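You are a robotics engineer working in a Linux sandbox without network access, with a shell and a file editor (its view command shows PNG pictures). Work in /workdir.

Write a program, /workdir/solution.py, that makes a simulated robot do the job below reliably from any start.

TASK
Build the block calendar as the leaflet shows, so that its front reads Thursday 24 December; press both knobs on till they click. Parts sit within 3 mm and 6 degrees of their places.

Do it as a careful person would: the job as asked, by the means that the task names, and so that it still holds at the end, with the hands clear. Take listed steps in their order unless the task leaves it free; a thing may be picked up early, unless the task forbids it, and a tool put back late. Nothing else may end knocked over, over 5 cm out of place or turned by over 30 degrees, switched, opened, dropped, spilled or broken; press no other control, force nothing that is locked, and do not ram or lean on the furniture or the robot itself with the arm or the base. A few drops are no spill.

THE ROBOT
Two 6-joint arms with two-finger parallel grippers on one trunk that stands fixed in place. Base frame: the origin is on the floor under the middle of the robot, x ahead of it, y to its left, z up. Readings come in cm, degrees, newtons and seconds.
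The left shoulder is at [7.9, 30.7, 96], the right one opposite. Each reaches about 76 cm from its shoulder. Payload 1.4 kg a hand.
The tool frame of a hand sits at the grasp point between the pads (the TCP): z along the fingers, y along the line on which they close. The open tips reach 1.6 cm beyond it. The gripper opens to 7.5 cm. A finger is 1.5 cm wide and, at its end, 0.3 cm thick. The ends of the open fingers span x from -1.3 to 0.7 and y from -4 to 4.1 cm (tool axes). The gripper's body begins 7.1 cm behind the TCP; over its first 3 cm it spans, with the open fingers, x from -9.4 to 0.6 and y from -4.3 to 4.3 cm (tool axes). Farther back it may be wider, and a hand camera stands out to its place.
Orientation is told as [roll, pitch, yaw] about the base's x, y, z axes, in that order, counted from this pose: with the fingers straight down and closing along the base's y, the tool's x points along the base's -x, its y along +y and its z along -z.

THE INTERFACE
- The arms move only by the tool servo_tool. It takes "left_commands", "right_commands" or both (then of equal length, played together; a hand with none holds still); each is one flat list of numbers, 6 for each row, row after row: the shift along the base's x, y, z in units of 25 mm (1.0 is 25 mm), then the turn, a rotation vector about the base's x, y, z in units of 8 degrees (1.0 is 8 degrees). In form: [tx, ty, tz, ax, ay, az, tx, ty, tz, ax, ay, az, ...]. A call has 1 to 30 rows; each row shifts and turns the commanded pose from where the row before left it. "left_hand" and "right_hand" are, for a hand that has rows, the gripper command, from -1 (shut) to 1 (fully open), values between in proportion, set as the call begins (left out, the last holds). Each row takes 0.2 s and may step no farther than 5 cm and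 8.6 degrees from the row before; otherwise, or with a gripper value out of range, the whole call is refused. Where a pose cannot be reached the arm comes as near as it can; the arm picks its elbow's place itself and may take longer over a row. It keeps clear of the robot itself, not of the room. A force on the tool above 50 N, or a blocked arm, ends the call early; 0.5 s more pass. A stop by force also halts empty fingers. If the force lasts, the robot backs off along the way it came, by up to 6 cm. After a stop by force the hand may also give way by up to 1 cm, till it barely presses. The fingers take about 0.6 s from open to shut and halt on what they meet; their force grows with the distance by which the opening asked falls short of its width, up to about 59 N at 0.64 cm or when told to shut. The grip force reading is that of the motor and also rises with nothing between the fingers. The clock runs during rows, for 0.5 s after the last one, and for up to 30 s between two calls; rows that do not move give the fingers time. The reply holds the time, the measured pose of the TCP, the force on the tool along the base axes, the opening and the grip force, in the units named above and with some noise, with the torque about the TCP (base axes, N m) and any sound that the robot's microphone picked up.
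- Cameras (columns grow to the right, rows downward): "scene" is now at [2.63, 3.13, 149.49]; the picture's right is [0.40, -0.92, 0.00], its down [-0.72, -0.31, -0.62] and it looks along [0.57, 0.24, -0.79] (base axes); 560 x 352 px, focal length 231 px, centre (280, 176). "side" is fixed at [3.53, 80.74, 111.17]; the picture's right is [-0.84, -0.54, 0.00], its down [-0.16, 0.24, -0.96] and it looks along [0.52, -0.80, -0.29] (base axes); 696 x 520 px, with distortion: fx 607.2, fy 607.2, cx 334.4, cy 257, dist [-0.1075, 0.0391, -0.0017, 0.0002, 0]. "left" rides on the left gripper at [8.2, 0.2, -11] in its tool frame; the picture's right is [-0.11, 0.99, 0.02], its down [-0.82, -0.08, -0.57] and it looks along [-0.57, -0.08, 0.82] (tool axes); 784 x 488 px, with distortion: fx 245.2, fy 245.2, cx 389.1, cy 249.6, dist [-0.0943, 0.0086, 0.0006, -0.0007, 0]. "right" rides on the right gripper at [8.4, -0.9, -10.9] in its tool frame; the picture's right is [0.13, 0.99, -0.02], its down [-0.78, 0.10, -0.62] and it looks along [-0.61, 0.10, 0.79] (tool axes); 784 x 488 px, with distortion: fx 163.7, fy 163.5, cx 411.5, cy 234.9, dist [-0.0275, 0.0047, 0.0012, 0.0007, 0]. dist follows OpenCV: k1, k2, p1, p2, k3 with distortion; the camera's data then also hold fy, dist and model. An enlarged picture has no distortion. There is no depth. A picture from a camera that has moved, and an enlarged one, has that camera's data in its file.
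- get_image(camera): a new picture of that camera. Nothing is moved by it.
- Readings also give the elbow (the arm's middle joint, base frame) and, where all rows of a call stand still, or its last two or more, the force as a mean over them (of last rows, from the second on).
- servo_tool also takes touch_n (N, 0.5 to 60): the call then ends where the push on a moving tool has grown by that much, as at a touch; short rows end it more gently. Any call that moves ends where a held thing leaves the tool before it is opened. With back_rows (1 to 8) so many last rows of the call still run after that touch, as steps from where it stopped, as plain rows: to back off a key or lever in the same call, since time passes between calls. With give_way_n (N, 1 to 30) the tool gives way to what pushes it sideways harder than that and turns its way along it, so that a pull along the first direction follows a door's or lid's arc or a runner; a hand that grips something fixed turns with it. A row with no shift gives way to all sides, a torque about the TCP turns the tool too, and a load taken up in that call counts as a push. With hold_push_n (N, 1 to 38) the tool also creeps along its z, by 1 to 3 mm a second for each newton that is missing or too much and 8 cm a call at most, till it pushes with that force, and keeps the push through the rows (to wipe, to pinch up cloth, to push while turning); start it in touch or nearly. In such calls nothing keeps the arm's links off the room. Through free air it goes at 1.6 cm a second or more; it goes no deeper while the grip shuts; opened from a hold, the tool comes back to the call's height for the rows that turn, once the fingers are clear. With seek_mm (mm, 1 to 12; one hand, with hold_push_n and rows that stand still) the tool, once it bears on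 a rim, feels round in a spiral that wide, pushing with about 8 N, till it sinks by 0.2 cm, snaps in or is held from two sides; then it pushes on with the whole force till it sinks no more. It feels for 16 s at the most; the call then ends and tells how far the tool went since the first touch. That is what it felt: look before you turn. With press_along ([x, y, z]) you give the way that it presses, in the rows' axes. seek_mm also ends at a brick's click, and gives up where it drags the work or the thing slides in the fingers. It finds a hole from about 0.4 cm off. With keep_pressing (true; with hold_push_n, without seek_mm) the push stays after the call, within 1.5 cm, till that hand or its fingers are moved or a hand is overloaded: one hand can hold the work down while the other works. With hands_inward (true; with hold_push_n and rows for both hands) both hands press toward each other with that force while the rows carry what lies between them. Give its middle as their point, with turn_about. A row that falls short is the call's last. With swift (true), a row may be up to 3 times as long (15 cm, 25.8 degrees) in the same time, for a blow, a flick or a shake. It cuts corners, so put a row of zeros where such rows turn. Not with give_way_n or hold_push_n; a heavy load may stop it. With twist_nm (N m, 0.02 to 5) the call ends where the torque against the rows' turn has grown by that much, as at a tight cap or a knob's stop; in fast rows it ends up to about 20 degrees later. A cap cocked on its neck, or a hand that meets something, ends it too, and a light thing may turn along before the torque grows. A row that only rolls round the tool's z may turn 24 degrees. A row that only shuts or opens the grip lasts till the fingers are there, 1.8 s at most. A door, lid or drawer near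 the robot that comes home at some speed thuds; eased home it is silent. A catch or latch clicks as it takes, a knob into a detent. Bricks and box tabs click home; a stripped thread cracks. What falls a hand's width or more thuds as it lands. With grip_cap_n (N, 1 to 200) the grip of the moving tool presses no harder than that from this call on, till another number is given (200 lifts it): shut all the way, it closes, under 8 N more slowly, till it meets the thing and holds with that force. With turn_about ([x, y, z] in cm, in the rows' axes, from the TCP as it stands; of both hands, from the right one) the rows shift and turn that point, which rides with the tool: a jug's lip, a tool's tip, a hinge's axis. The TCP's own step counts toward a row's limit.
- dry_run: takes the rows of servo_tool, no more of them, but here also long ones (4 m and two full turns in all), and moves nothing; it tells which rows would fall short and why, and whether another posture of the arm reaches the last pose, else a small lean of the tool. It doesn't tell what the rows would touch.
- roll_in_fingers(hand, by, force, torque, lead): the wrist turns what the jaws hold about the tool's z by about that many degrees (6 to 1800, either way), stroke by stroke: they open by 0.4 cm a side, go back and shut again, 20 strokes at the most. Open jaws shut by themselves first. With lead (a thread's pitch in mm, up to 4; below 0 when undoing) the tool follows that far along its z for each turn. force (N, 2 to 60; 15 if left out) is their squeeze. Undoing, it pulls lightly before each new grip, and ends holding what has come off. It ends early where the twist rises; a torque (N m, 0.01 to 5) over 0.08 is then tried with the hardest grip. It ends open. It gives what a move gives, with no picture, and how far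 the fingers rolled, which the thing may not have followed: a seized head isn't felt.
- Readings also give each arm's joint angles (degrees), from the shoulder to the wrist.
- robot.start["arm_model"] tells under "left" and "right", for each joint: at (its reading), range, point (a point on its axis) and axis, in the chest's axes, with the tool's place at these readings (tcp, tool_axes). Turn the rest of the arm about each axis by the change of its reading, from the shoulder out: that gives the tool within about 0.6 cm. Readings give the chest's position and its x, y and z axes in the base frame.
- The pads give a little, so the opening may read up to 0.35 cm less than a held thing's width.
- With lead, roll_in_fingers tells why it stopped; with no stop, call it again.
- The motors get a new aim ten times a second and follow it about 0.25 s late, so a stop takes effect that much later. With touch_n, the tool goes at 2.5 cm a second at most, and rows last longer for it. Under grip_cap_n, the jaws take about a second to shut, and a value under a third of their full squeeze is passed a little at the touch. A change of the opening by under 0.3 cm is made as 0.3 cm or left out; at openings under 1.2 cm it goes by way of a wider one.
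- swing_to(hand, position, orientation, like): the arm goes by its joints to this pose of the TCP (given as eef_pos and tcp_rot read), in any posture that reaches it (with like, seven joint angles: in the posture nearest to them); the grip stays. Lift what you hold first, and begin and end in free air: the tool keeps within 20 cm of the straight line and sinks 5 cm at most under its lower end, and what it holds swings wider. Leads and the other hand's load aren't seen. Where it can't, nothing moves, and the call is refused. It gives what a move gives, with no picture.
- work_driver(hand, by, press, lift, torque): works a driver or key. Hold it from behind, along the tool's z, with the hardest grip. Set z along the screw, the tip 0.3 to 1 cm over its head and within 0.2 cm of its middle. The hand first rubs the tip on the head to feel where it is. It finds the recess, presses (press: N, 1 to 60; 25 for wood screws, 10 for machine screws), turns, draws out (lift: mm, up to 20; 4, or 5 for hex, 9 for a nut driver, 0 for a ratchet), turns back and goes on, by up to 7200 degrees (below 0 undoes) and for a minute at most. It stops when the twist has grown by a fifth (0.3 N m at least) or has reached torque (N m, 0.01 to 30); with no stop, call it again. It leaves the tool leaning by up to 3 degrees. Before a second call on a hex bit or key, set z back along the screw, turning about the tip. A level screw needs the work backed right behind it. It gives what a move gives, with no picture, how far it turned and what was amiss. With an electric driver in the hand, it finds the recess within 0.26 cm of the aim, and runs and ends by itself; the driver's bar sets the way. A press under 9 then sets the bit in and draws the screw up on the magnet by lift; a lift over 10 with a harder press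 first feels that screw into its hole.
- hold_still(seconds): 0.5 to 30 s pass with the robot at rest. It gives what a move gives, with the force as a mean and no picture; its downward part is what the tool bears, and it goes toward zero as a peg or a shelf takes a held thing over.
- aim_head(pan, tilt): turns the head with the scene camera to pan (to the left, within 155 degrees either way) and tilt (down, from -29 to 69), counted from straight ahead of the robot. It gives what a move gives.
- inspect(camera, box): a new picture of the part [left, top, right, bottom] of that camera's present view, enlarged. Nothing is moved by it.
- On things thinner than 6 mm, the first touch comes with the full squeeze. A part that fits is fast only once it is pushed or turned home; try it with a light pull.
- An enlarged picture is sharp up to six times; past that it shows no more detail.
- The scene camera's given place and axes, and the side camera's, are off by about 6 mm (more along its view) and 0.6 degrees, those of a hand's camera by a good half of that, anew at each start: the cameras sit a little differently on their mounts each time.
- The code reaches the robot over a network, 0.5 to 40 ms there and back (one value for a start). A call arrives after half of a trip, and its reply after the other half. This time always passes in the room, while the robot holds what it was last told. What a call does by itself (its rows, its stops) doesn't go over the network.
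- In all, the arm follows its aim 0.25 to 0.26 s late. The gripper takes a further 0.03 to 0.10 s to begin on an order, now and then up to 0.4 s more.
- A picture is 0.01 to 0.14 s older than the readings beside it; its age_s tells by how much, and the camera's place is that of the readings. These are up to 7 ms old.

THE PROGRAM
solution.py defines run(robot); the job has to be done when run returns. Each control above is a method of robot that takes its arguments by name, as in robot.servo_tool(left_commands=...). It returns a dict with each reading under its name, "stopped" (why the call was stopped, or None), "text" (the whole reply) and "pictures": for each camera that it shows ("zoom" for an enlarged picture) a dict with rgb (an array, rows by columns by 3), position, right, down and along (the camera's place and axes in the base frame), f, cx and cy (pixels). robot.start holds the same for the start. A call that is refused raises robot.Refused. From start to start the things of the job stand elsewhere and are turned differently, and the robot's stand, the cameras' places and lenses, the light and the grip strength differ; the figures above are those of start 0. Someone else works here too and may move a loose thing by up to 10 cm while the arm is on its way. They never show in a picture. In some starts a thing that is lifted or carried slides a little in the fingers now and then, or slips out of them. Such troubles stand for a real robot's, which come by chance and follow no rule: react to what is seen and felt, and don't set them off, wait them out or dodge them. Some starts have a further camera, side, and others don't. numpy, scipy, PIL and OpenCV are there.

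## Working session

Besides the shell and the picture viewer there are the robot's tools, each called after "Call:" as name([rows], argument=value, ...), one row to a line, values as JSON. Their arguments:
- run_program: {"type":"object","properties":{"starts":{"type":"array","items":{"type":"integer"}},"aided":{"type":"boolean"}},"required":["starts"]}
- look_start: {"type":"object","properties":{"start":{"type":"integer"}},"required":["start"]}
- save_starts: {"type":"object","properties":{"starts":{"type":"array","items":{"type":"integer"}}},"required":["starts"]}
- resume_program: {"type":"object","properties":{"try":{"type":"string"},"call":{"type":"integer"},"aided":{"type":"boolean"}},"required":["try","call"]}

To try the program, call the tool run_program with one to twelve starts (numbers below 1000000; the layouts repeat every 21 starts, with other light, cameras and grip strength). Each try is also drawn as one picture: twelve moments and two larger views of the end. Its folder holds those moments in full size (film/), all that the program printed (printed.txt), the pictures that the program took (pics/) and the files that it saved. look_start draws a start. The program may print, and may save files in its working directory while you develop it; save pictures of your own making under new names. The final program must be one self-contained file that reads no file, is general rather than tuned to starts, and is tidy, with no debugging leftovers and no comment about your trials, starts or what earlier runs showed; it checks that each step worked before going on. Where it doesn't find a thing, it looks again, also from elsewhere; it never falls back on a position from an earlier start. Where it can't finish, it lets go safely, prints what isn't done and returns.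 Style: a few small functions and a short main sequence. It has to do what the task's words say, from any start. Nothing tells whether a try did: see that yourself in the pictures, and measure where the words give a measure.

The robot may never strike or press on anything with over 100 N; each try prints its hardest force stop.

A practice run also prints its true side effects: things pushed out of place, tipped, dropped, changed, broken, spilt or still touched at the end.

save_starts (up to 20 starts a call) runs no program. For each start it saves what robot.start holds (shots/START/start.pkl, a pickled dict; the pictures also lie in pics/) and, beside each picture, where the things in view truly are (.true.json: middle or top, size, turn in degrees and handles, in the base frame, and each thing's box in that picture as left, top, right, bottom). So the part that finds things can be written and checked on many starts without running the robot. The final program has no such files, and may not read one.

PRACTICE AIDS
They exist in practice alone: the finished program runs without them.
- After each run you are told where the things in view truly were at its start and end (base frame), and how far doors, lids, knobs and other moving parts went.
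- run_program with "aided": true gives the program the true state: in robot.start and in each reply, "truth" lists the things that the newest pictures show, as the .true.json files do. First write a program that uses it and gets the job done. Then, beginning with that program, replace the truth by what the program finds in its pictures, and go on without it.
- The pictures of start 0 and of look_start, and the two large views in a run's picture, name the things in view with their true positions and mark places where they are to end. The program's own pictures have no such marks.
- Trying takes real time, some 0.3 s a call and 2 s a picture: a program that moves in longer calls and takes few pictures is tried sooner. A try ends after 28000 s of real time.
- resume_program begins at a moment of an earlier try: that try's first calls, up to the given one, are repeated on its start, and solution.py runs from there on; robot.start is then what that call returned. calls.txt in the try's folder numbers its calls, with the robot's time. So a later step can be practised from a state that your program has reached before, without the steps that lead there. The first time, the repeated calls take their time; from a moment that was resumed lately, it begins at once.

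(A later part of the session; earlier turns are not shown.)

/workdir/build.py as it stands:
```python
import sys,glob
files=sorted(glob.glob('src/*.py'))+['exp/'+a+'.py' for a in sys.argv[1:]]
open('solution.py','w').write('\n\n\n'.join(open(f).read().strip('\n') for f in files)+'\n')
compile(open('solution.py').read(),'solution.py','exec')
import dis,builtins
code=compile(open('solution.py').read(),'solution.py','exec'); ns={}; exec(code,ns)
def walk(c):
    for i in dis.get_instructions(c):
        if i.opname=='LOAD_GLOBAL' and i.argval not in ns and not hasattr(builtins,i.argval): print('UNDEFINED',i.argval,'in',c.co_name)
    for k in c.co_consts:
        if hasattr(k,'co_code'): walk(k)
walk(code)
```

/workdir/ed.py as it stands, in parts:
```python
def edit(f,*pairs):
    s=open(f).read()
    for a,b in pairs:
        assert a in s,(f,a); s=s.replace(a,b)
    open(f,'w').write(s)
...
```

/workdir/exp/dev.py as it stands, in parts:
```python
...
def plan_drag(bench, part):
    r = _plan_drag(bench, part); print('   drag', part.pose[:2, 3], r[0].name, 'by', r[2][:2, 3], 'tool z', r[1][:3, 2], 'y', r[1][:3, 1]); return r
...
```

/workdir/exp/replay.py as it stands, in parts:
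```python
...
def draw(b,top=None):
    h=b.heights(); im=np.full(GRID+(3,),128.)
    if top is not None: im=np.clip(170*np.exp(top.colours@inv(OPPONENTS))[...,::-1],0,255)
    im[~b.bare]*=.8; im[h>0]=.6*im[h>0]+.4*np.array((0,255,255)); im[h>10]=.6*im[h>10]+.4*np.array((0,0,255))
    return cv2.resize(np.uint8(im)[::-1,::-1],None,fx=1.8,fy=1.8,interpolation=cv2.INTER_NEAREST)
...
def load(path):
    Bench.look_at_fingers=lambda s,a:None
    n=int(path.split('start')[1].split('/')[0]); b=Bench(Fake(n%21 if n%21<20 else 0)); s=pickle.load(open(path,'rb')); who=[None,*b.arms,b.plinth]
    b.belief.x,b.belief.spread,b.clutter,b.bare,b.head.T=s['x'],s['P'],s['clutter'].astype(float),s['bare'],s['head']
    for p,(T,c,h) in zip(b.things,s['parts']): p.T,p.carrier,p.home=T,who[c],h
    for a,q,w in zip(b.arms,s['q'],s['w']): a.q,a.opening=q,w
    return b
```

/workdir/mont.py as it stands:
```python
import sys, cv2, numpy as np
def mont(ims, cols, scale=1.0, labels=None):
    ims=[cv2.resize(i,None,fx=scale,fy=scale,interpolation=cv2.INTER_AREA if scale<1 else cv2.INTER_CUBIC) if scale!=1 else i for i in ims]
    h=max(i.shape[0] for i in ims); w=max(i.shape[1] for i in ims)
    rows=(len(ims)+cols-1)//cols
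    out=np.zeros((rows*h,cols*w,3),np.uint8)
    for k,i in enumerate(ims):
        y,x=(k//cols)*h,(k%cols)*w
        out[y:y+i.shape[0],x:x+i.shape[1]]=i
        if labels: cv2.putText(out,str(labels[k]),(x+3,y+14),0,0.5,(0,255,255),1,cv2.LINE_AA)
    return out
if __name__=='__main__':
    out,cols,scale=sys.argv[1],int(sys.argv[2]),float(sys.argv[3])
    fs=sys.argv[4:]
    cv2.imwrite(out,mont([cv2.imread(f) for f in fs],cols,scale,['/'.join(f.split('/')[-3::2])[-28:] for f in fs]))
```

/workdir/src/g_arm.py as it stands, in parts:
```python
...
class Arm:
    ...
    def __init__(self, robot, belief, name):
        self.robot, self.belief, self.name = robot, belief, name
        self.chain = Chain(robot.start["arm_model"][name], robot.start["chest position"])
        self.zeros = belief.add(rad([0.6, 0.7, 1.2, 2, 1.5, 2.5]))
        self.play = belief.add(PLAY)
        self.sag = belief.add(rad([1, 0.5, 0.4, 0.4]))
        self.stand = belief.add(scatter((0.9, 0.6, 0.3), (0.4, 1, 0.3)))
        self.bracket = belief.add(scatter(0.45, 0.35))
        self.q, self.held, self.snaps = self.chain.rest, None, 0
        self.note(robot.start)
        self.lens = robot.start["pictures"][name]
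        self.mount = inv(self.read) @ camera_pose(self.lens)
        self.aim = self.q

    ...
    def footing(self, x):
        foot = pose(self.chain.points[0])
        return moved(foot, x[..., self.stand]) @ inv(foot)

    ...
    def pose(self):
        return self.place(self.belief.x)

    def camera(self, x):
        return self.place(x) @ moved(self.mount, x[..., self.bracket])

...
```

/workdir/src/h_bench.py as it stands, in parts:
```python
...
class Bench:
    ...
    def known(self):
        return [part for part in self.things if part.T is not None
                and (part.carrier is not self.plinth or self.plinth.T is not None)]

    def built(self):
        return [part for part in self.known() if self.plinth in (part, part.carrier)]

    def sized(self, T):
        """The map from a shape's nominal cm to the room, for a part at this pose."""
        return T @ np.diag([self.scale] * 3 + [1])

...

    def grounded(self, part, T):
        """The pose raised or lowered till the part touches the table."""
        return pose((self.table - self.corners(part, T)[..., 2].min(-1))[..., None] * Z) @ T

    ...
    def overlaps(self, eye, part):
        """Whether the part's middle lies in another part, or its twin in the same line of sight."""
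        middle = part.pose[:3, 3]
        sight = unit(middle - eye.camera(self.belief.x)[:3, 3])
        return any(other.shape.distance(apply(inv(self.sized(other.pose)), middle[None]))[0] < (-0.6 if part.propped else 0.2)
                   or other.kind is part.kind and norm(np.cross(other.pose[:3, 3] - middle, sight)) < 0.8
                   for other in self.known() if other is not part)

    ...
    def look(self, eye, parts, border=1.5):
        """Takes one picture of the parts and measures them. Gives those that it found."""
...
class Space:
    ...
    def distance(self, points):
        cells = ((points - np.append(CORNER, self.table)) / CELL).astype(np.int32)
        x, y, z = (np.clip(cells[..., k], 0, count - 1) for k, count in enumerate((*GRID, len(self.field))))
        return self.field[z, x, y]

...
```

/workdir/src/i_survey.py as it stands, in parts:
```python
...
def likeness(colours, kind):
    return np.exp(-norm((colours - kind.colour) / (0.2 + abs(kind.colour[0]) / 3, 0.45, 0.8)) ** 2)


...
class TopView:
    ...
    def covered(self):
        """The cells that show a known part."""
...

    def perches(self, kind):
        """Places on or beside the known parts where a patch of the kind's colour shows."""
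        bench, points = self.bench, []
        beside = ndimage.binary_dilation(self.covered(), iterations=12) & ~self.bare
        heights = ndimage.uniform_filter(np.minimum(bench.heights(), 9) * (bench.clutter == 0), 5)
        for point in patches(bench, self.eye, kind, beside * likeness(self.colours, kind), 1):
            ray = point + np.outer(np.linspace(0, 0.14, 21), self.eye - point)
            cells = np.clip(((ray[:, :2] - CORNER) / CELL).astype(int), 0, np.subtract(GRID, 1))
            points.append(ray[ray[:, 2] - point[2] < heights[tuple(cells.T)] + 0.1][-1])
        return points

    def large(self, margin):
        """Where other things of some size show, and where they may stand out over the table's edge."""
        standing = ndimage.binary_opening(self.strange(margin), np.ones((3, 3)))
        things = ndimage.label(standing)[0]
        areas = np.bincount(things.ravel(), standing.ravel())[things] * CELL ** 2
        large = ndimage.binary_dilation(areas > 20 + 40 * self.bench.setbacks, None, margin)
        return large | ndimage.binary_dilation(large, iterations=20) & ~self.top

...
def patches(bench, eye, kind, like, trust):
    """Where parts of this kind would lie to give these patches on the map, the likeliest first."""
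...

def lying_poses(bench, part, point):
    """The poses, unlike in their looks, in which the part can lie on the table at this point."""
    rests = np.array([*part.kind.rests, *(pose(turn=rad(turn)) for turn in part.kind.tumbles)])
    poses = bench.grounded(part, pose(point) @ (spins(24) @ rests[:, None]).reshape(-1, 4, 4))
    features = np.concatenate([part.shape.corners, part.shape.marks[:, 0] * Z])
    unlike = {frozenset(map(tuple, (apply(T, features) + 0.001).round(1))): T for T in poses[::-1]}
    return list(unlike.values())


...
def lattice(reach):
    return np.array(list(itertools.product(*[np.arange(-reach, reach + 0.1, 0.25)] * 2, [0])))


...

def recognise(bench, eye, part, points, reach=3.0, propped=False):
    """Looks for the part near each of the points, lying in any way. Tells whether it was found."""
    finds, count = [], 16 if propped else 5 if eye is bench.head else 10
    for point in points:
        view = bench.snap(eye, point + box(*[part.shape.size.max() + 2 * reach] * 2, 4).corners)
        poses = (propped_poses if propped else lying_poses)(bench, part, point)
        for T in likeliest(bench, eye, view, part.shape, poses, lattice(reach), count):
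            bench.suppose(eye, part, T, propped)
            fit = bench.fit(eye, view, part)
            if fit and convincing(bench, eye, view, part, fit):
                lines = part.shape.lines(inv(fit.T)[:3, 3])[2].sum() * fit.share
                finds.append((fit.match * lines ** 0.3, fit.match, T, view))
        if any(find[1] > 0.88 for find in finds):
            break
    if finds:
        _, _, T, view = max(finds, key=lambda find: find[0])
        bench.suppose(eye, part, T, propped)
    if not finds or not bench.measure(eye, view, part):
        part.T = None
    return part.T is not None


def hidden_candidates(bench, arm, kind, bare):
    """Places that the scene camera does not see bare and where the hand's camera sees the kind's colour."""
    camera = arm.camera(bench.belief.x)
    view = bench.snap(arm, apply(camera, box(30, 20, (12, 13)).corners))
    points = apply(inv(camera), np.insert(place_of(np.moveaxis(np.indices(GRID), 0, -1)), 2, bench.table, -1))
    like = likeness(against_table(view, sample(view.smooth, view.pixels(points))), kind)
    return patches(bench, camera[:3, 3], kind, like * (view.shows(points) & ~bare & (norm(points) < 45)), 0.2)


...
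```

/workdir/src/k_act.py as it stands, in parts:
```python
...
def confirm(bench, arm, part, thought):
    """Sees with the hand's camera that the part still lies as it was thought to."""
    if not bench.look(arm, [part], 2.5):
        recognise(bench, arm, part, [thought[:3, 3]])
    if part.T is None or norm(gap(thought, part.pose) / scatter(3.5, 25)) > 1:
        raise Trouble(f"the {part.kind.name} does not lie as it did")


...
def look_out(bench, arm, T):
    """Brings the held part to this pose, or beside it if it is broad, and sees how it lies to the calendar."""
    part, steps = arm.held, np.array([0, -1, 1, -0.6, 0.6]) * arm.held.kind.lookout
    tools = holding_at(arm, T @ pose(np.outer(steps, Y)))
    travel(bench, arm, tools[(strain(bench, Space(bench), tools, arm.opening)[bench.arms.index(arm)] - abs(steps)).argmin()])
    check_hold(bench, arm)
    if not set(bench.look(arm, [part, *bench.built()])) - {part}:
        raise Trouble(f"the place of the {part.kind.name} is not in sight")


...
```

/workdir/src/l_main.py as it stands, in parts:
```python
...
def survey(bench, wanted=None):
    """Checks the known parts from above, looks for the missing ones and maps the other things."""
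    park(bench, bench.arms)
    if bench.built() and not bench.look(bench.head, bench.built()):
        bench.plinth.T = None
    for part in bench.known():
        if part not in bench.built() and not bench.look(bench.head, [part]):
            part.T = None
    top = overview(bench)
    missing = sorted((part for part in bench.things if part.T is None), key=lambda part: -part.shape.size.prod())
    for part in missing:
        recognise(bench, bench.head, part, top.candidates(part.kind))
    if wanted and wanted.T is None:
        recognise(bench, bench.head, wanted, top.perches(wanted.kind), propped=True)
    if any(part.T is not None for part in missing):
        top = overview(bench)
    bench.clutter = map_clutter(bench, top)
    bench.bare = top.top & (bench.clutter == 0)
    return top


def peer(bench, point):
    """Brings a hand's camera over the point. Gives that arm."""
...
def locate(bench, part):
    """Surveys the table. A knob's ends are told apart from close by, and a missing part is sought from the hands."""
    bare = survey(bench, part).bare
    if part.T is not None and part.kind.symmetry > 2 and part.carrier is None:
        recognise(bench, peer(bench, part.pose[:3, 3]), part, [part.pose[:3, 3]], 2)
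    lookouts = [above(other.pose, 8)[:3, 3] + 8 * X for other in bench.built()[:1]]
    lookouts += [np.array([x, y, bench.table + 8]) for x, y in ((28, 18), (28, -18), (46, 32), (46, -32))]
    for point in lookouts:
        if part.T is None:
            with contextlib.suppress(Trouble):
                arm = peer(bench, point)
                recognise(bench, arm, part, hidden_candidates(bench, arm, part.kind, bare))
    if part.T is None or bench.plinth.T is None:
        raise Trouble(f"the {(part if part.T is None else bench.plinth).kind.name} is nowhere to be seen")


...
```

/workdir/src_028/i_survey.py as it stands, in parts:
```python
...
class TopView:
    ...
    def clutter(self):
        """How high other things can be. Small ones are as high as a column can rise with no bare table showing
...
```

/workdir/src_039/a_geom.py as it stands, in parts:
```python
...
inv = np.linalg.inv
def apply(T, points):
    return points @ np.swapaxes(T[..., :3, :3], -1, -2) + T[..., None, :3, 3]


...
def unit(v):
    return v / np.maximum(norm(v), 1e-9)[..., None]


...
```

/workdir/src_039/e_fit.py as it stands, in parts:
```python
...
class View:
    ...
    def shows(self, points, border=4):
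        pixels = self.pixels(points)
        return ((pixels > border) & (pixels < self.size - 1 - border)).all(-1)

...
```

```bash
cd /workdir && python3 - <<'E'
from ed import *
edit('src/k_act.py',("    if not set(bench.look(arm, [part, *bench.built()])) - {part}:\n","    if not bench.look(arm, bench.built()):\n"))
E
python3 build.py dev; grep -n "DROP knob" -A45 runs/041_start31/log.txt | cut -c1-150 | head -70
```

```text
688:Setback: DROP knob
689-> free_hands [] call 1055 t=881
690-> survey ['knob'] call 1058 t=883
691-      v1060 s plinth      True m0.95 sh0.61 chi0 [-0.01 -0.01  0.02] [0. 0. 0.]
692-      v1060 s rail        True m0.93 sh0.95 chi0 [0.01 0.01 0.  ] [ 0.4  0.4 -0.1]
693-      v1060 s weekday bar True m0.99 sh0.70 chi0 [ 0.01 -0.01 -0.  ] [ 0.4 -0.2  0.3]
694-      v1060 s post        True m0.94 sh0.50 chi0 [-0.03 -0.02  0.  ] [ 0.1 -0.4 -0.1]
695-      v1060 s post        True m0.96 sh0.46 chi0 [-0.   -0.02  0.  ] [ 0.1 -0.2 -0.3]
696-      v1060 s red cube    True m0.95 sh0.48 chi0 [ 0.03  0.06 -0.03] [-0.5 -0.4  0. ]
697-      v1060 s green cube  True m0.92 sh0.47 chi1 [ 0.07  0.06 -0.05] [-2.3 -0.2 -0.2]
698-      v1061 s knob        True m0.97 sh1.00 chi0 [0.04 0.02 0.11] [-0.1 -0.2  0. ]
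699-      v1062 s month bar   True m0.97 sh1.00 chi0 [ 0. -0.  0.] [-0. -0. -0.]
700-      v1063 s post holder True m0.93 sh1.00 chi0 [ 0.    0.   -0.01] [ 0.2 -0.   0. ]
701-      v1072 s knob        True m0.78 sh0.57 chi0 [-0.07  0.09 -0.06] [-0.1 -0.4 -0.7]
702-    recognise s knob 1 [32.77 13.16 74.54] up [ 1. -0.  0.]
703-> peer [] call 1082 t=895
704-      v1085 l post holder True m0.98 sh0.58 chi3 [-0.18 -0.16  0.22] [-0.3  0.2 -0. ]
705-    recognise l knob 1 NOT FOUND
706-> peer [] call 1086 t=901
707-      v1089 l post holder True m0.92 sh1.00 chi0 [-0.03 -0.02 -0.06] [ 0.1 -0.3  0. ]
708-    recognise l knob 2 NOT FOUND
709-> peer [] call 1092 t=908
710-    recognise l knob 3 NOT FOUND
711-> peer [] call 1098 t=915
712-      v1102 r month bar   True m0.97 sh1.00 chi0 [-0.14 -0.    0.11] [-0.1  0.2 -0.3]
713-    recognise r knob 5 NOT FOUND
714-> peer [] call 1108 t=928
715-      v1112 l post holder True m0.87 sh1.00 chi3 [-0.18 -0.02  0.24] [-0.5 -0.6  0.3]
716-    recognise l knob 4 NOT FOUND
717-> peer [] call 1117 t=942
718-    recognise r knob 2 NOT FOUND
719-Setback: the knob is nowhere to be seen
720-> free_hands [] call 1123 t=952
721-> survey ['knob'] call 1125 t=954
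722-      v1127 s plinth      True m0.95 sh0.61 chi0 [-0.01 -0.01  0.  ] [0. 0. 0.]
723-      v1127 s rail        True m0.92 sh0.95 chi0 [ 0.01  0.01 -0.01] [ 0.4  0.3 -0.1]
724-      v1127 s weekday bar True m0.99 sh0.70 chi0 [ 0.01 -0.01 -0.01] [ 0.4 -0.2  0.2]
725-      v1127 s post        True m0.92 sh0.50 chi0 [-0.03 -0.02 -0.  ] [ 0.1 -0.3 -0. ]
726-      v1127 s post        True m0.97 sh0.45 chi0 [ 0.   -0.03  0.01] [ 0.1 -0.1 -0.3]
727-      v1127 s red cube    True m0.95 sh0.48 chi0 [ 0.02  0.06 -0.03] [-0.5 -0.4 -0. ]
728-      v1127 s green cube  True m0.93 sh0.47 chi0 [ 0.06  0.05 -0.05] [-2.1 -0.3 -0.1]
729-      v1128 s knob        True m0.97 sh1.00 chi0 [0.04 0.01 0.09] [-0.1 -0.1  0.1]
730-      v1129 s month bar   True m0.97 sh1.00 chi0 [-0.01 -0.   -0.02] [-0.   0.1  0.2]
731-      v1130 s post holder True m0.93 sh1.00 chi0 [-0.    0.01 -0.05] [ 0.2 -0.2 -0.3]
732-      v1139 s knob        True m0.78 sh0.57 chi0 [-0.07  0.09 -0.06] [-0.1 -0.4 -0.6]
733-    recognise s knob 1 [32.77 13.17 74.53] up [ 1. -0.  0.]
```

```bash
cd /workdir && rm -f tmp/*.png; d=runs/041_start31; python3 mont.py tmp/a.png 2 1.0 $d/v1060.jpg $d/v1072.jpg $d/v1086.jpg $d/v1091.jpg
```

```text
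(no output)
```

View /workdir/tmp/a.png

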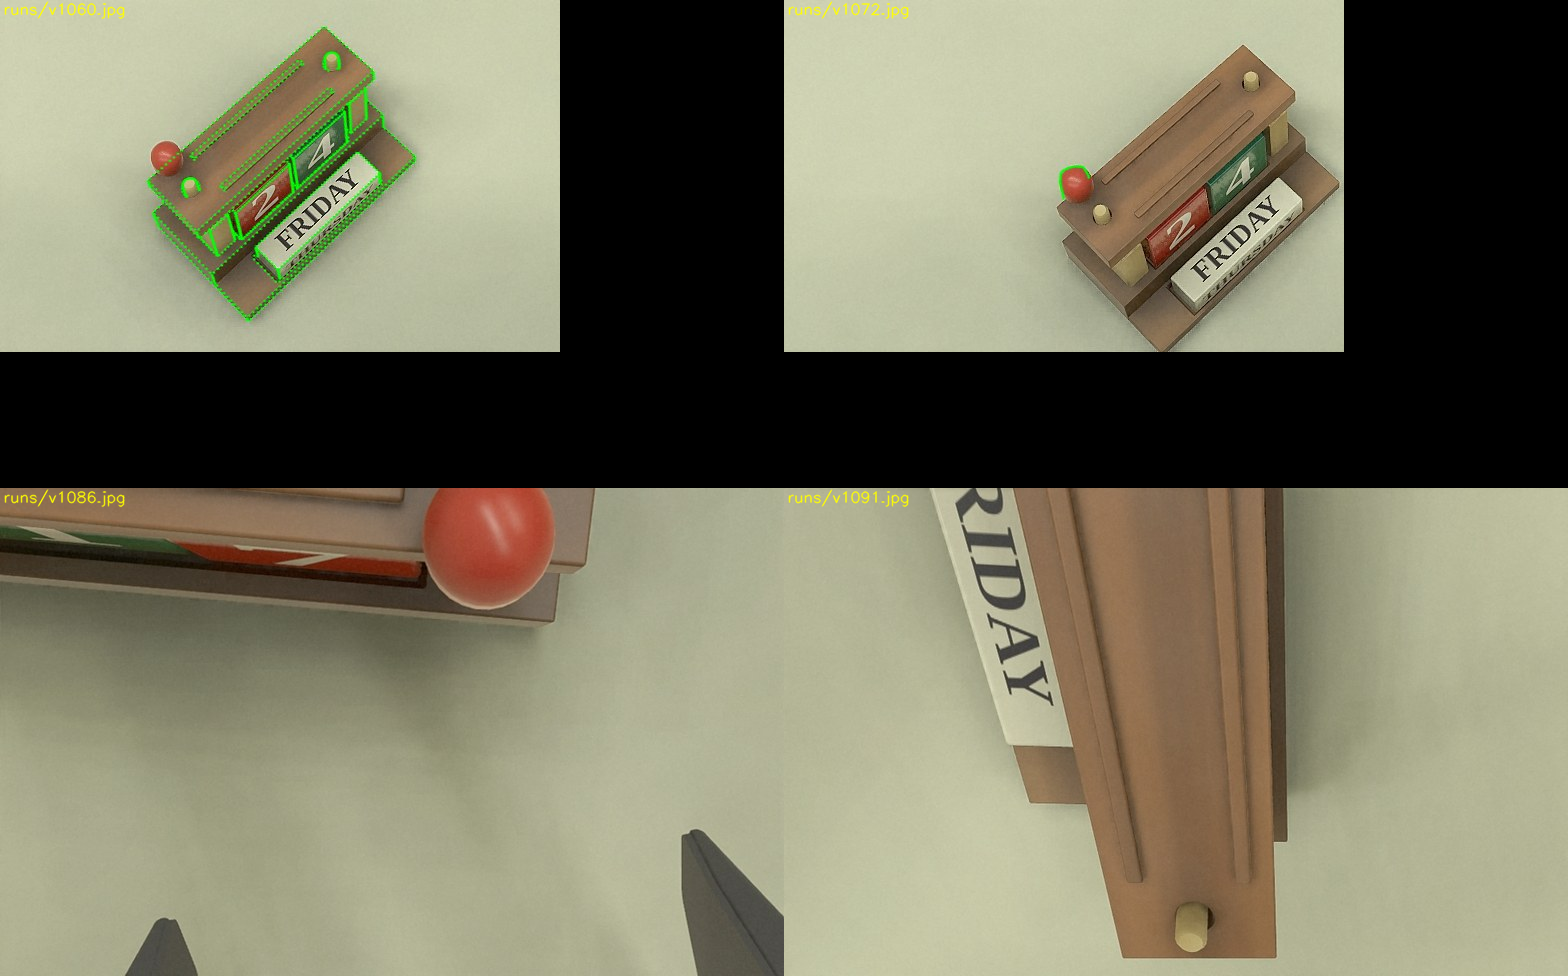

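```bash
cd /workdir && python3 - <<'E'
from ed import *
s=open('src/i_survey.py').read()
a=s.index('    def perches(self, kind):'); b=s.index('    def large(self, margin):')
s=s[:a]+'''    def perches(self, part):
        """Places on or beside the known parts where a patch of the part's colour shows."""
        like = likeness(self.colours, part.kind) * (ndimage.binary_dilation(self.covered(), iterations=12) & ~self.bare)
        return [perch(self.bench, part, point) for point in patches(self.bench, self.eye, part.kind, like, 1)]

'''+s[b:]
s=s.replace('''def lying_poses(bench, part, point):''','''def perch(bench, part, point):
    """Where the part would lie on the others, for the scene camera to see it in line with this point."""
    ray = point + np.outer(np.arange(0, 12, 0.4), unit(bench.head.camera(bench.belief.x)[:3, 3] - point))
    near = [bench.distance(other, ray) < np.median(part.shape.size) / 2 + 0.3 for other in bench.known() if other is not part]
    return ray[np.flatnonzero(np.any(near, 0)).max(initial=0)]


def lying_poses(bench, part, point):''')
s=s.replace('''def hidden_candidates(bench, arm, kind, bare):''','''def look_closely(bench, arm, part, point):
    """Looks for the part round the point with the hand's camera: on the table first, then on the other parts."""
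    propped, raised = part.propped, perch(bench, part, point)
    if not recognise(bench, arm, part, [point]) and (propped or raised[2] > point[2]):
        recognise(bench, arm, part, [raised], propped=True)


def hidden_candidates(bench, arm, kind, bare):''')
s=s.replace("def recognise(bench, eye, part, points, reach=3.0, propped=False):","def recognise(bench, eye, part, points, propped=False):").replace("part.shape.size.max() + 2 * reach] * 2","part.shape.size.max() + 6] * 2").replace("poses, lattice(reach), count)","poses, lattice(3), count)")
open('src/i_survey.py','w').write(s)
edit('src/h_bench.py',('''    def grounded(self, part, T):''','''    def distance(self, part, points):
        return part.shape.distance(apply(inv(self.sized(part.pose)), points))

    def grounded(self, part, T):'''),
("other.shape.distance(apply(inv(self.sized(other.pose)), middle[None]))[0]","self.distance(other, middle[None])[0]"))
edit('src/k_act.py',("        recognise(bench, arm, part, [thought[:3, 3]])","        look_closely(bench, arm, part, thought[:3, 3])"))
edit('src/l_main.py',("top.perches(wanted.kind)","top.perches(wanted)"),
("recognise(bench, peer(bench, part.pose[:3, 3]), part, [part.pose[:3, 3]], 2)","look_closely(bench, peer(bench, part.pose[:3, 3]), part, part.pose[:3, 3])"))
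E
python3 build.py dev drop; grep -n "reach" src/i_survey.py
```

```text
174:def lattice(reach):
175:    return np.array(list(itertools.product(*[np.arange(-reach, reach + 0.1, 0.25)] * 2, [0])))
```

Call:
run_program(starts=[30,31,35,39,44,38], aided=true)

```text
start 30: the program ran to its end; ended at 1873 s after 1736 calls; force stops 0; side effects: none; picture: runs/042_start30/film.png
truly, at the start (base frame, cm): 
truly, at the end (base frame, cm): calendar plinth middle [30.0, -5.9, 76.1], turned -136.0 degrees; red number cube middle [32.7, -5.4, 79.5], turned -136.0 degrees; green number cube middle [29.3, -8.7, 79.5], turned -137.0 degrees; weekday bar middle [27.9, -3.8, 76.2], turned -136.0 degrees; month bar middle [26.0, 14.8, 75.8], turned -167.0 degrees; side post middle [26.8, -11.0, 80.3], turned 44.0 degrees; side post middle [35.2, -2.9, 80.3], turned 44.0 degrees; top rail middle [31.1, -7.0, 82.9], turned 44.0 degrees; red knob middle [17.3, -2.0, 75.6], turned 71.0 degrees; red knob middle [35.2, -2.9, 84.6], turned 81.0 degrees
1x the post does not sit in the hand as it did | 1x SHIFT red cube | 1x the red cube and its place are not both in sight | 1x DROP green cube | 1x the right arm does not reach | 2x DROP knob | 3x neither hand gets at the knob | 4x the knob is nowhere to be seen | 1x Not done: knob, month bar. | 1x real time 1693

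start 31: the program ran to its end; ended at 1600 s after 1617 calls; force stops 0; side effects: none; picture: runs/042_start31/film.png
truly, at the start (base frame, cm): calendar plinth middle [38.1, 9.1, 75.3], turned 136.0 degrees; red number cube middle [37.4, -15.6, 76.0], turned -39.0 degrees; green number cube middle [33.0, -8.8, 76.0], turned -175.0 degrees; weekday bar middle [39.4, 20.6, 75.0], turned -19.0 degrees; month bar middle [30.7, -27.5, 75.0], turned -100.0 degrees; side post middle [49.4, -1.8, 77.7], turned 165.0 degrees; side post middle [43.9, 25.9, 77.7], turned -88.0 degrees; top rail middle [49.3, -12.9, 74.8], turned -66.0 degrees; red knob middle [35.7, -33.1, 74.9], turned -63.0 degrees; red knob middle [31.3, -18.4, 74.9], turned 7.0 degrees; post holder middle [54.0, 15.2, 76.5], turned -88.0 degrees; leaflet middle [73.6, -16.2, 87.4], turned -99.0 degrees
truly, at the end (base frame, cm): calendar plinth middle [31.4, 6.8, 75.3], turned -39.0 degrees; red number cube middle [30.5, 9.0, 78.2], turned -39.0 degrees; green number cube middle [33.7, 6.5, 78.2], turned -39.0 degrees; weekday bar middle [29.8, 4.9, 75.4], turned -39.0 degrees; month bar middle [30.7, -27.5, 75.0], turned -100.0 degrees; side post middle [28.2, 10.9, 78.9], turned -39.0 degrees; side post middle [36.1, 4.7, 78.9], turned -39.0 degrees; top rail middle [32.1, 7.8, 81.2], turned -39.0 degrees; red knob middle [36.5, 20.7, 75.0], turned -136.0 degrees; red knob middle [28.2, 10.9, 82.6], turned -50.0 degrees
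1x the plinth does not lie as it did | 2x DROP post | 1x SHIFT green cube | 1x the green cube and its place are not both in sight | 1x DROP knob | 1x SHIFT knob | 1x the knob and its place are not both in sight | 5x the place of the knob is not in sight | 1x the knob does not go home | 1x the knob does not lie as it did | 1x Not done: post, green cube, knob, month bar. | 1x real time 1491

start 35: the program ran to its end; ended at 755 s after 937 calls; force stops 0; side effects: none; picture: runs/042_start35/film.png
truly, at the start (base frame, cm): calendar plinth middle [49.6, 16.4, 76.1], turned -116.0 degrees; red number cube middle [48.1, 44.3, 76.9], turned -79.0 degrees; green number cube middle [47.4, 3.8, 76.9], turned -5.0 degrees; weekday bar middle [35.9, 19.4, 75.8], turned -130.0 degrees; month bar middle [42.6, -6.4, 75.8], turned -105.0 degrees; side post middle [42.8, 35.0, 78.7], turned 109.0 degrees; side post middle [59.1, 0.1, 78.7], turned -111.0 degrees; top rail middle [57.4, -11.5, 75.5], turned -35.0 degrees; red knob middle [30.7, -9.4, 75.6], turned -50.0 degrees; red knob middle [36.9, -24.4, 75.6], turned -156.0 degrees; post holder middle [54.4, 35.0, 77.4], turned -135.0 degrees
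truly, at the end (base frame, cm): calendar plinth middle [33.0, 7.3, 76.1], turned -31.0 degrees; red number cube middle [31.8, 9.6, 79.1], turned -31.0 degrees; green number cube middle [35.4, 7.5, 79.1], turned -31.0 degrees; weekday bar middle [31.7, 5.2, 76.2], turned -30.0 degrees; month bar middle [42.6, -6.4, 75.8], turned -105.0 degrees; side post middle [29.1, 11.2, 79.9], turned 149.0 degrees; side post middle [38.3, 5.7, 79.9], turned 149.0 degrees; top rail middle [32.6, 0.5, 76.0], turned -22.0 degrees; red knob middle [30.7, -9.4, 75.6], turned -50.0 degrees; red knob middle [36.9, -24.4, 75.6], turned -156.0 degrees
1x SHIFT post | 1x the post and its place are not both in sight | 1x DROP red cube | 1x SHIFT rail | 1x neither hand gets at the rail | 7x the plinth is nowhere to be seen | 1x Not done: post, post, red cube, green cube, weekday bar, rail, knob, k | 1x real time 732

start 39: the program ran to its end; ended at 1918 s after 1778 calls; force stops 0; side effects: cal month is still touched; picture: runs/042_start39/film.png
truly, at the start (base frame, cm): calendar plinth middle [47.1, 7.9, 75.0], turned -106.0 degrees; red number cube middle [51.3, 44.0, 75.8], turned -122.0 degrees; green number cube middle [49.5, -8.2, 75.8], turned -157.0 degrees; weekday bar middle [43.2, -18.9, 74.7], turned 109.0 degrees; month bar middle [43.5, 29.2, 74.7], turned 94.0 degrees; side post middle [35.5, 28.1, 77.6], turned -19.0 degrees; side post middle [44.8, 21.9, 77.6], turned -97.0 degrees; top rail middle [58.3, -19.1, 74.4], turned 99.0 degrees; red knob middle [49.8, 23.3, 74.6], turned 148.0 degrees; red knob middle [34.2, 7.8, 74.6], turned -73.0 degrees; post holder middle [55.9, 29.6, 74.7], turned -114.0 degrees; paperback middle [61.9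, 55.9, 82.6], turned 148.0 degrees
truly, at the end (base frame, cm): 
1x DROP post | 1x the left arm does not reach | 1x DROP red cube | 1x DROP green cube | 1x DROP weekday bar | 1x DROP knob | 1x DROP month bar | 7x the month bar is nowhere to be seen | 1x Not done: month bar. | 1x real time 1678

start 44: the program ran to its end; ended at 981 s after 1199 calls; force stops 0; side effects: cal post1 on the floor; picture: runs/042_start44/film.png
truly, at the start (base frame, cm): 
truly, at the end (base frame, cm): calendar plinth middle [32.3, 5.7, 76.1], turned -45.0 degrees; red number cube middle [31.6, 8.3, 79.3], turned -45.0 degrees; green number cube middle [34.9, 5.0, 79.3], turned -45.0 degrees; weekday bar middle [30.3, 3.7, 76.2], turned -44.0 degrees; month bar middle [28.8, 43.5, 75.7], turned -171.0 degrees; side post middle [37.3, 2.6, 80.1], turned -45.0 degrees; side post middle [15.8, -41.7, 1.4], turned 29.0 degrees; top rail middle [30.6, -0.7, 76.7], turned -44.0 degrees; red knob middle [39.8, 31.6, 75.6], turned 132.0 degrees; red knob middle [53.2, 47.7, 75.6], turned 93.0 degrees; spray bottle middle [15.9, 62.4, 88.2], turned -22.0 degrees
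1x DROP post | 1x the left arm does not reach | 1x the post does not lie as it did | 1x the right arm does not reach | 1x DROP green cube | 1x SHIFT rail | 3x neither hand gets at the rail | 5x the plinth is nowhere to be seen | 1x Not done: post, post, red cube, green cube, weekday bar, rail, knob, k | 1x real time 958

start 38: the program ran to its end; ended at 1683 s after 1646 calls; force stops 0; side effects: none; picture: runs/042_start38/film.png
truly, at the start (base frame, cm): calendar plinth middle [37.8, 7.1, 74.8], turned -146.0 degrees; red number cube middle [27.8, 24.5, 75.6], turned -39.0 degrees; green number cube middle [63.3, -3.1, 75.6], turned -118.0 degrees; weekday bar middle [38.4, -20.7, 74.5], turned -105.0 degrees; month bar middle [51.2, 46.5, 74.5], turned -168.0 degrees; side post middle [41.1, 25.9, 77.5], turned 126.0 degrees; side post middle [48.5, 13.8, 77.5], turned -152.0 degrees; top rail middle [62.2, -21.5, 74.2], turned 133.0 degrees; red knob middle [51.7, 2.9, 74.3], turned 55.0 degrees; red knob middle [60.5, 2.7, 74.3], turned 83.0 degrees; paperback middle [46.7, -41.6, 82.4], turned 99.0 degrees; spray bottle middle [32.3, 54.3, 87.0], turned 164.0 degrees; post holder middle [62.8, 26.5, 74.5], turned -106.0 degrees
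truly, at the end (base frame, cm): calendar plinth middle [30.8, 1.7, 74.8], turned -43.0 degrees; red number cube middle [30.2, 4.2, 77.9], turned -43.0 degrees; green number cube middle [33.4, 1.2, 77.9], turned -43.0 degrees; weekday bar middle [28.8, -0.3, 74.9], turned -43.0 degrees; month bar middle [51.2, 46.5, 74.5], turned -168.0 degrees; side post middle [35.7, -1.0, 78.7], turned -43.0 degrees; side post middle [27.7, 6.5, 78.7], turned -44.0 degrees; top rail middle [31.7, 2.7, 81.2], turned -43.0 degrees; red knob middle [27.7, 6.5, 82.8], turned 128.0 degrees; red knob middle [71.0, 3.0, 74.3], turned 105.0 degrees; spray bottle middle [36.2, 51.9, 87.0], turned 160.0 degrees
2x DROP post | 1x the post does not lie as it did | 1x DROP red cube | 1x stopped in row 8 (right hand): the held thing left the tool; the comma | 1x stopped in row 7 (left hand): the held thing left the tool; the comman | 1x DROP green cube | 1x DROP rail | 8x neither hand gets at the knob | 1x Not done: knob, month bar. | 1x real time 1424
```

```bash
cd /workdir && grep -n "knob" runs/042_start38/log.txt | grep -v "s knob        True" | cut -c1-190 | head -40; ls runs/042_start38/*.pkl; grep -h "knob" runs/039_start38/log.txt | grep -v "knob        True" | cut -c1-190 | head
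```

```text
23:    recognise s knob 2 [51.27  2.15 74.98] up [ 1.  0. -0.]
25:    recognise s knob 1 [59.91  1.92 74.98] up [ 1.  0. -0.]
561:      v958 s knob        False m0.03 sh1.00 chi0 [ 0.09  0.   -0.01] [-0.  -0.2 -0.3]
567:    recognise s knob 1 [70.88  2.64 74.29] up [ 1. -0.  0.]
835:> survey ['knob'] call 1330 t=1092
848:      v1351 l knob        True m0.96 sh1.00 chi0 [0.02 0.1  0.15] [-0.1 -2.1  1.5]
849:    recognise l knob 1 [51.6   2.54 74.25] up [ 1. -0.  0.]
850:> plan_part ['knob'] 1.7s at [51.6   2.54 74.25] up [ 1. -0.  0.] left q [31. 59. 68. 30. 90. -1.] tilt 22.0 to [33.4 15.4] up [ 0.97 -0.26  0.  ] yaw -30.0 tilt 8.0
851:> pick ['knob'] call 1351 t=1109
852:      v1354 l knob        True m0.95 sh1.00 chi0 [-0.04  0.05 -0.06] [-0.1 -0.1  0.3]
853:      v1357 l knob        True m0.95 sh1.00 chi0 [ 0.05 -0.01 -0.06] [ 0.1  0.  -0. ]
854:      v1359 l knob        True m0.93 sh1.00 chi0 [-0.03 -0.03 -0.02] [ 0.1 -0.3  0.3]
855:      v1364 l knob        True m0.94 sh0.68 chi0 [ 0.02  0.04 -0.24] [-0.1 -0.2  0.1]
857:      v1366 l knob        True m0.94 sh0.68 chi0 [ 0.    0.   -0.18] [-0.1 -0.1  0.1]
860:      v1377 l knob        True m0.96 sh1.00 chi0 [-0.02  0.17  0.16] [0.1 0.6 0.3]
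861:    recognise l knob 1 [33.33 15.49 74.25] up [ 1.   -0.    0.01]
862:> plan_part ['knob'] 1.6s at [33.33 15.49 74.25] up [ 1.   -0.    0.01] left q [  6.  44. 113.  36.  63.  63.] tilt 30.0 to [43.4 24.2] up [0.26 0.   0.97] yaw 180.0 tilt 45.0
863:> pick ['knob'] call 1377 t=1133
864:      v1380 l knob        True m0.86 sh1.00 chi0 [ 0.01 -0.06 -0.03] [-0.2 -0.1  0.3]
865:      v1382 l knob        True m0.86 sh1.00 chi0 [ 0.05 -0.03 -0.02] [-0.2 -0.1  0.2]
866:      v1384 l knob        True m0.83 sh1.00 chi3 [-0.02 -0.16  0.  ] [-0.4 -0.1  0.4]
867:      v1389 l knob        True m0.92 sh0.60 chi0 [-0.01 -0.04 -0.1 ] [-0.2 -0.   0.1]
870:      v1392 l knob        True m0.95 sh0.60 chi0 [-0.    0.   -0.03] [-0.   0.  -0.1]
873:      v1403 l knob        True m0.93 sh1.00 chi0 [ 0.01  0.03 -0.17] [-0.2 -0.4  0.1]
874:    recognise l knob 1 [43.27 23.97 74.45] up [ 0. -0.  1.]
875:> plan_part ['knob'] 0.7s at [43.27 23.97 74.45] up [ 0. -0.  1.] left q [ 8. 47. 91. 42. 90.  8.] tilt 0.0 home
876:> pick ['knob'] call 1403 t=1157
878:      v1407 l knob        True m0.85 sh1.00 chi0 [ 0.06 -0.04  0.05] [-2.8 -0.2  0.3]
879:      v1409 l knob        True m0.78 sh1.00 chi1 [-0.13 -0.06 -0.04] [-0.2  0.1  1. ]
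880:      v1413 l knob        True m0.81 sh1.00 chi0 [0.01 0.02 0.01] [0.1 0.2 0.5]
881:      v1418 l knob        True m0.97 sh0.57 chi0 [-0.    0.02 -0.04] [ 2.8 -0.3 -0.3]
883:      v1420 l knob        True m0.90 sh0.58 chi0 [ 0.   -0.02 -0.09] [-1.   0.1  0.1]
894:      v1422 l knob        True m0.91 sh0.58 chi0 [-0.   -0.01 -0.09] [-0.8  0.1  0. ]
901:      v1425 l knob        True m0.90 sh0.60 chi0 [-0.01 -0.   -0.08] [-1.   0.1  0. ]
908:      v1426 l knob        True m0.92 sh0.58 chi0 [-0.01  0.   -0.11] [-1.4  0.1  0. ]
915:      v1428 l knob        True m0.93 sh0.58 chi0 [-0.   -0.   -0.09] [-1.2  0.2  0.2]
922:      v1429 l knob        True m0.93 sh0.58 chi0 [ 0.   -0.   -0.08] [-1.   0.3  0.2]
929:      v1432 l knob        True m0.97 sh0.58 chi0 [-0.    0.   -0.11] [-1.1  0.2  0.1]
939:      v1445 l knob        True m0.92 sh0.77 chi0 [-0.04  0.06 -0.1 ] [0.5 0.7 0.5]
940:   in place? True knob [ 0.01 -0.05 -0.01] [ 0.4  0.1 -0. ]
runs/042_start38/state116.pkl
runs/042_start38/state1204.pkl
runs/042_start38/state1466.pkl
runs/042_start38/state1489.pkl
runs/042_start38/state1512.pkl
runs/042_start38/state1535.pkl
runs/042_start38/state1558.pkl
runs/042_start38/state1581.pkl
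runs/042_start38/state1604.pkl
runs/042_start38/state1627.pkl
runs/042_start38/state176.pkl
runs/042_start38/state466.pkl
runs/042_start38/state664.pkl
runs/042_start38/state721.pkl
runs/042_start38/state855.pkl
runs/042_start38/state932.pkl
    recognise s knob 2 [51.26  2.13 74.99] up [ 1.   -0.    0.01]
    recognise s knob 1 [59.92  1.9  74.98] up [ 1.  0. -0.]
    recognise l knob 1 [51.83  2.77 74.33] up [1.   0.   0.01]
> plan_part ['knob'] 2.9s at [51.83  2.77 74.33] up [1.   0.   0.01] left q [31. 68. 49. 48. 91.  0.] tilt 15.0 to [41. 15.] up [ 0.97 -0.26  0.  ] yaw -30.0 tilt 0.0
> pick ['knob'] call 600 t=581
    recognise l knob 1 [40.96 14.83 74.33] up [ 1.   -0.    0.01]
> plan_part ['knob'] 2.1s at [40.96 14.83 74.33] up [ 1.   -0.    0.01] left q [ 6. 56. 88. 50. 63. 63.] tilt 30.0 to [43.  21.8] up [0.26 0.   0.97] yaw 180.0 tilt 45.0
> pick ['knob'] call 627 t=613
    recognise l knob 1 [42.78 22.   74.53] up [-0. -0.  1.]
> plan_part ['knob'] 1.2s at [42.78 22.   74.53] up [-0. -0.  1.] left q [13. 47. 91. 42. 90. -2.] tilt 0.0 home
```

```bash
cd /workdir && sed -n 545,575p runs/042_start38/log.txt | cut -c1-170; python3 - <<'E'
exec(open('exp/replay.py').read())
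b=load('runs/042_start38/state1489.pkl')
import os
os.system('rm -f tmp/*.png')
cv2.imwrite('tmp/a.png',cv2.resize(draw(b),None,fx=1.6,fy=1.6))
p=b.parts[8]; print(p.pose[:3,3],b.table,[ (b.arms[0].footing(b.belief.x))[:3,3] ])
T0=p.T.copy()
for clear in (0,1):
  if clear: b.clutter[:]=0; b.bare[:]=True
  for dx in (0,-1,-2,-3,-4,-6):
    p.T=pose(dx*X)@T0
    try: r=plan_drag(b,p); print(clear,dx,r[0].name,r[2][:3,3],r[1][:3,2])
    except Trouble as t: print(clear,dx,t)
E
```

```text
      v937 l green cube  False m0.07 sh0.87 chi1 [0.03 0.06 0.03] [-1.5 -0.   0.4]
      v938 l green cube  False m0.07 sh0.37 chi4 [ 0.05  0.52 -0.04] [-8.2  0.8  0.6]
      v938 l green cube  False m0.11 sh0.26 chi10 [ 0.12  1.36 -0.3 ] [-14.4   1.5   1.7]
      v938 l green cube  False m0.09 sh0.14 chi0 [-0.   -0.03  0.01] [-0.6  0.3  0.1]
   lower -1.21 in 7 calls [-0.03 -0.02]
   in hand [0.15 0.   2.08] low -1.18
      v950 l green cube  False m0.05 sh0.88 chi18 [-0.74  0.53  0.45] [-0.1  2.9 -2.9]
    recognise l green cube 1 NOT FOUND
> survey ['green cube'] call 952 t=795
      v954 s plinth      True m0.93 sh0.76 chi0 [-0.03 -0.02  0.01] [0. 0. 0.]
      v954 s post        True m0.93 sh0.90 chi0 [ 0.02  0.02 -0.01] [ 0.1 -0.4 -0.6]
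      v954 s post        True m0.95 sh0.88 chi0 [-0.01  0.04 -0.05] [-0.  -0.  -0.1]
      v954 s red cube    True m0.98 sh0.72 chi0 [ 0.03 -0.02 -0.05] [ 0.4  0.1 -0.1]
      v955 s weekday bar True m0.93 sh1.00 chi0 [0.   0.   0.01] [ 0. -0. -0.]
      v956 s rail        True m0.95 sh1.00 chi0 [-0.    0.   -0.01] [ 0.1  0.  -0. ]
      v957 s knob        True m0.95 sh1.00 chi0 [-0.  -0.   0.1] [ 0.1 -0.2 -0.2]
      v958 s knob        False m0.03 sh1.00 chi0 [ 0.09  0.   -0.01] [-0.  -0.2 -0.3]
      v959 s month bar   True m0.95 sh1.00 chi0 [ 0.17 -0.01  0.  ] [ 0.  0. -0.]
      v960 s post holder True m0.91 sh1.00 chi0 [ 0.01  0.02 -0.  ] [-0.  -0.1  0.1]
      v969 s green cube  True m0.89 sh1.00 chi0 [-0.07  0.06 -0.04] [-0.1 -2.3 -3.8]
    recognise s green cube 6 [ 21.88 -16.17  75.55] up [0. 1. 0.]
      v970 s knob        True m0.95 sh1.00 chi0 [ 0.07 -0.08  0.22] [0.  0.6 1. ]
    recognise s knob 1 [70.88  2.64 74.29] up [ 1. -0.  0.]
> plan_part ['green cube'] 3.8s at [ 21.88 -16.17  75.55] up [0. 1. 0.] right q [ 48.  30. 123.  41.  94. -16.] tilt 15.0 to [44.6 -8.2] up [0.   0.45 0.89] yaw 180.0 til
> pick ['green cube'] call 980 t=810
      v983 r weekday bar True m0.89 sh1.00 chi1 [ 0.11 -0.23 -0.1 ] [ 0.3  0.1 -0.6]
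      v984 r green cube  True m0.83 sh1.00 chi1 [ 0.07  0.03 -0.12] [ 0.3  0.6 -0.5]
      v986 r green cube  True m0.85 sh1.00 chi0 [ 0.01  0.03 -0.05] [ 0.1  0.2 -0.1]
      v988 r green cube  True m0.86 sh1.00 chi0 [-0.01 -0.03 -0.04] [0.2 0.1 0. ]
      v992 r green cube  True m0.90 sh0.85 chi0 [ 0.01  0.   -0.08] [ 0.2  0.2 -0.2]
> put_down ['right'] call 992 t=824
[71.16  2.88 74.25] 73.3949420408009 [array([ 1.75,  0.08, -0.12])]
0 0 neither hand gets at the knob
0 -1 neither hand gets at the knob
0 -2 left [-9.6   2.79 -0.  ] [ 0.81 -0.22 -0.54]
0 -3 left [-9.6   2.79 -0.  ] [ 0.74 -0.2  -0.64]
0 -4 left [-9.6   2.79 -0.  ] [ 0.74 -0.2  -0.64]
0 -6 left [-9.35  3.55 -0.  ] [ 0.56 -0.32 -0.77]
1 0 left [-9.35  3.55 -0.  ] [ 0.81 -0.22 -0.54]
1 -1 left [-9.35  3.55 -0.  ] [ 0.74 -0.2  -0.64]
1 -2 left [-9.35  3.55 -0.  ] [ 0.74 -0.2  -0.64]
1 -3 left [-9.35  3.55 -0.  ] [ 0.74 -0.2  -0.64]
1 -4 left [-9.35  3.55 -0.  ] [ 0.66 -0.38 -0.64]
1 -6 left [-9.35  3.55 -0.  ] [ 0.56 -0.32 -0.77]
```

View /workdir/tmp/a.png

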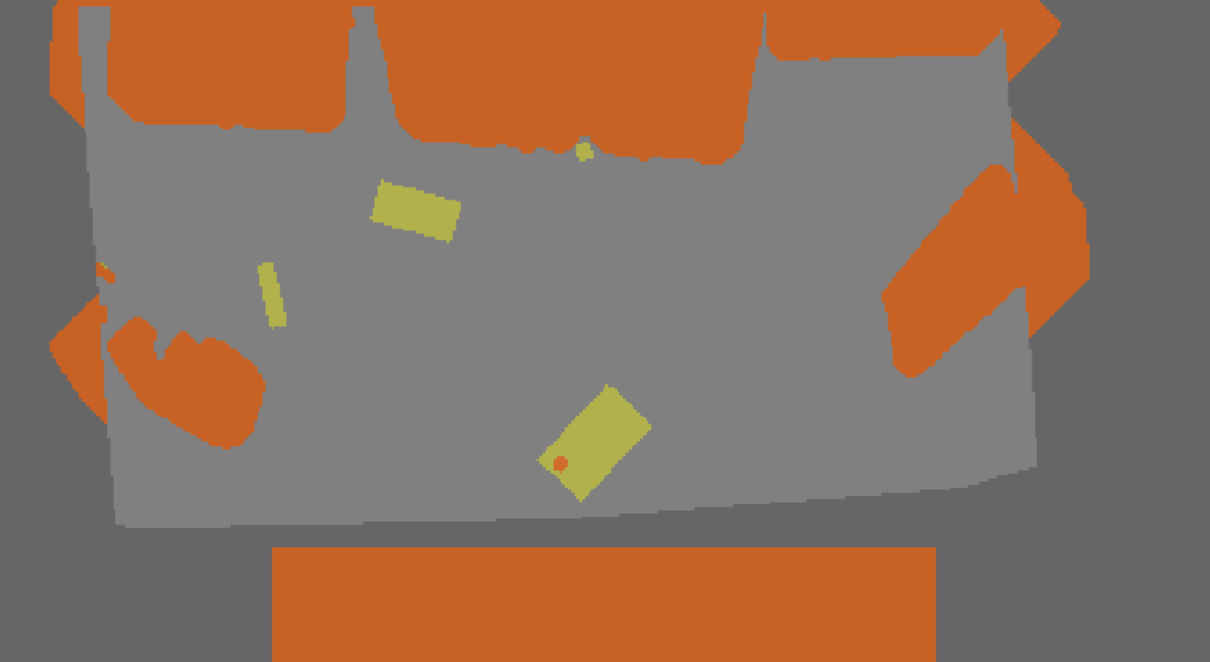

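```bash
cd /workdir && cat > exp/tiles.py <<'E'
"""montage of the head tiles that show a point: python3 exp/tiles.py rundir x y z"""
import sys,glob,json,os,numpy as np,cv2
d=sys.argv[1]; P=np.array(sys.argv[2:5],float); ims=[]
for p in sorted(glob.glob(d+'/pics/*_zoom.json'),key=lambda p:int(os.path.basename(p).split('_')[0])):
    c=json.load(open(p))
    if c['position'][2]<140: continue
    v=np.array([c['right'],c['down'],c['along']])@(P-c['position']); u=c['f']*v[:2]/v[2]+(c['cx'],c['cy'])
    if 60<u[0]<500 and 60<u[1]<300:
        im=cv2.imread(p[:-4]+'png'); s=6/(c['f']/v[2])
        im=cv2.warpAffine(im,np.array([[s,0,110-s*u[0]],[0,s,100-s*u[1]]]),(220,200)); cv2.drawMarker(im,(110,100),(0,0,255),0,8)
        cv2.putText(im,os.path.basename(p)[:4],(2,14),0,.5,(0,255,255)); ims.append(im)
ims+=[0*ims[0]]*(-len(ims)%7)
cv2.imwrite('tmp/a.png',np.vstack([np.hstack(ims[i:i+7]) for i in range(0,len(ims),7)]))
E
rm -f tmp/*.png; python3 exp/tiles.py runs/042_start38 32.3 54.3 80; ls runs/042_start38/pics | wc -l; cat runs/039_start38/printed.txt | head
```

```text
1710
1x stopped in row 6 (left hand): the held thing left the tool; the comman | 1x the month bar does not lie as it did | 1x The calendar reads Thursday 24 December. | 1x real time 992
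```

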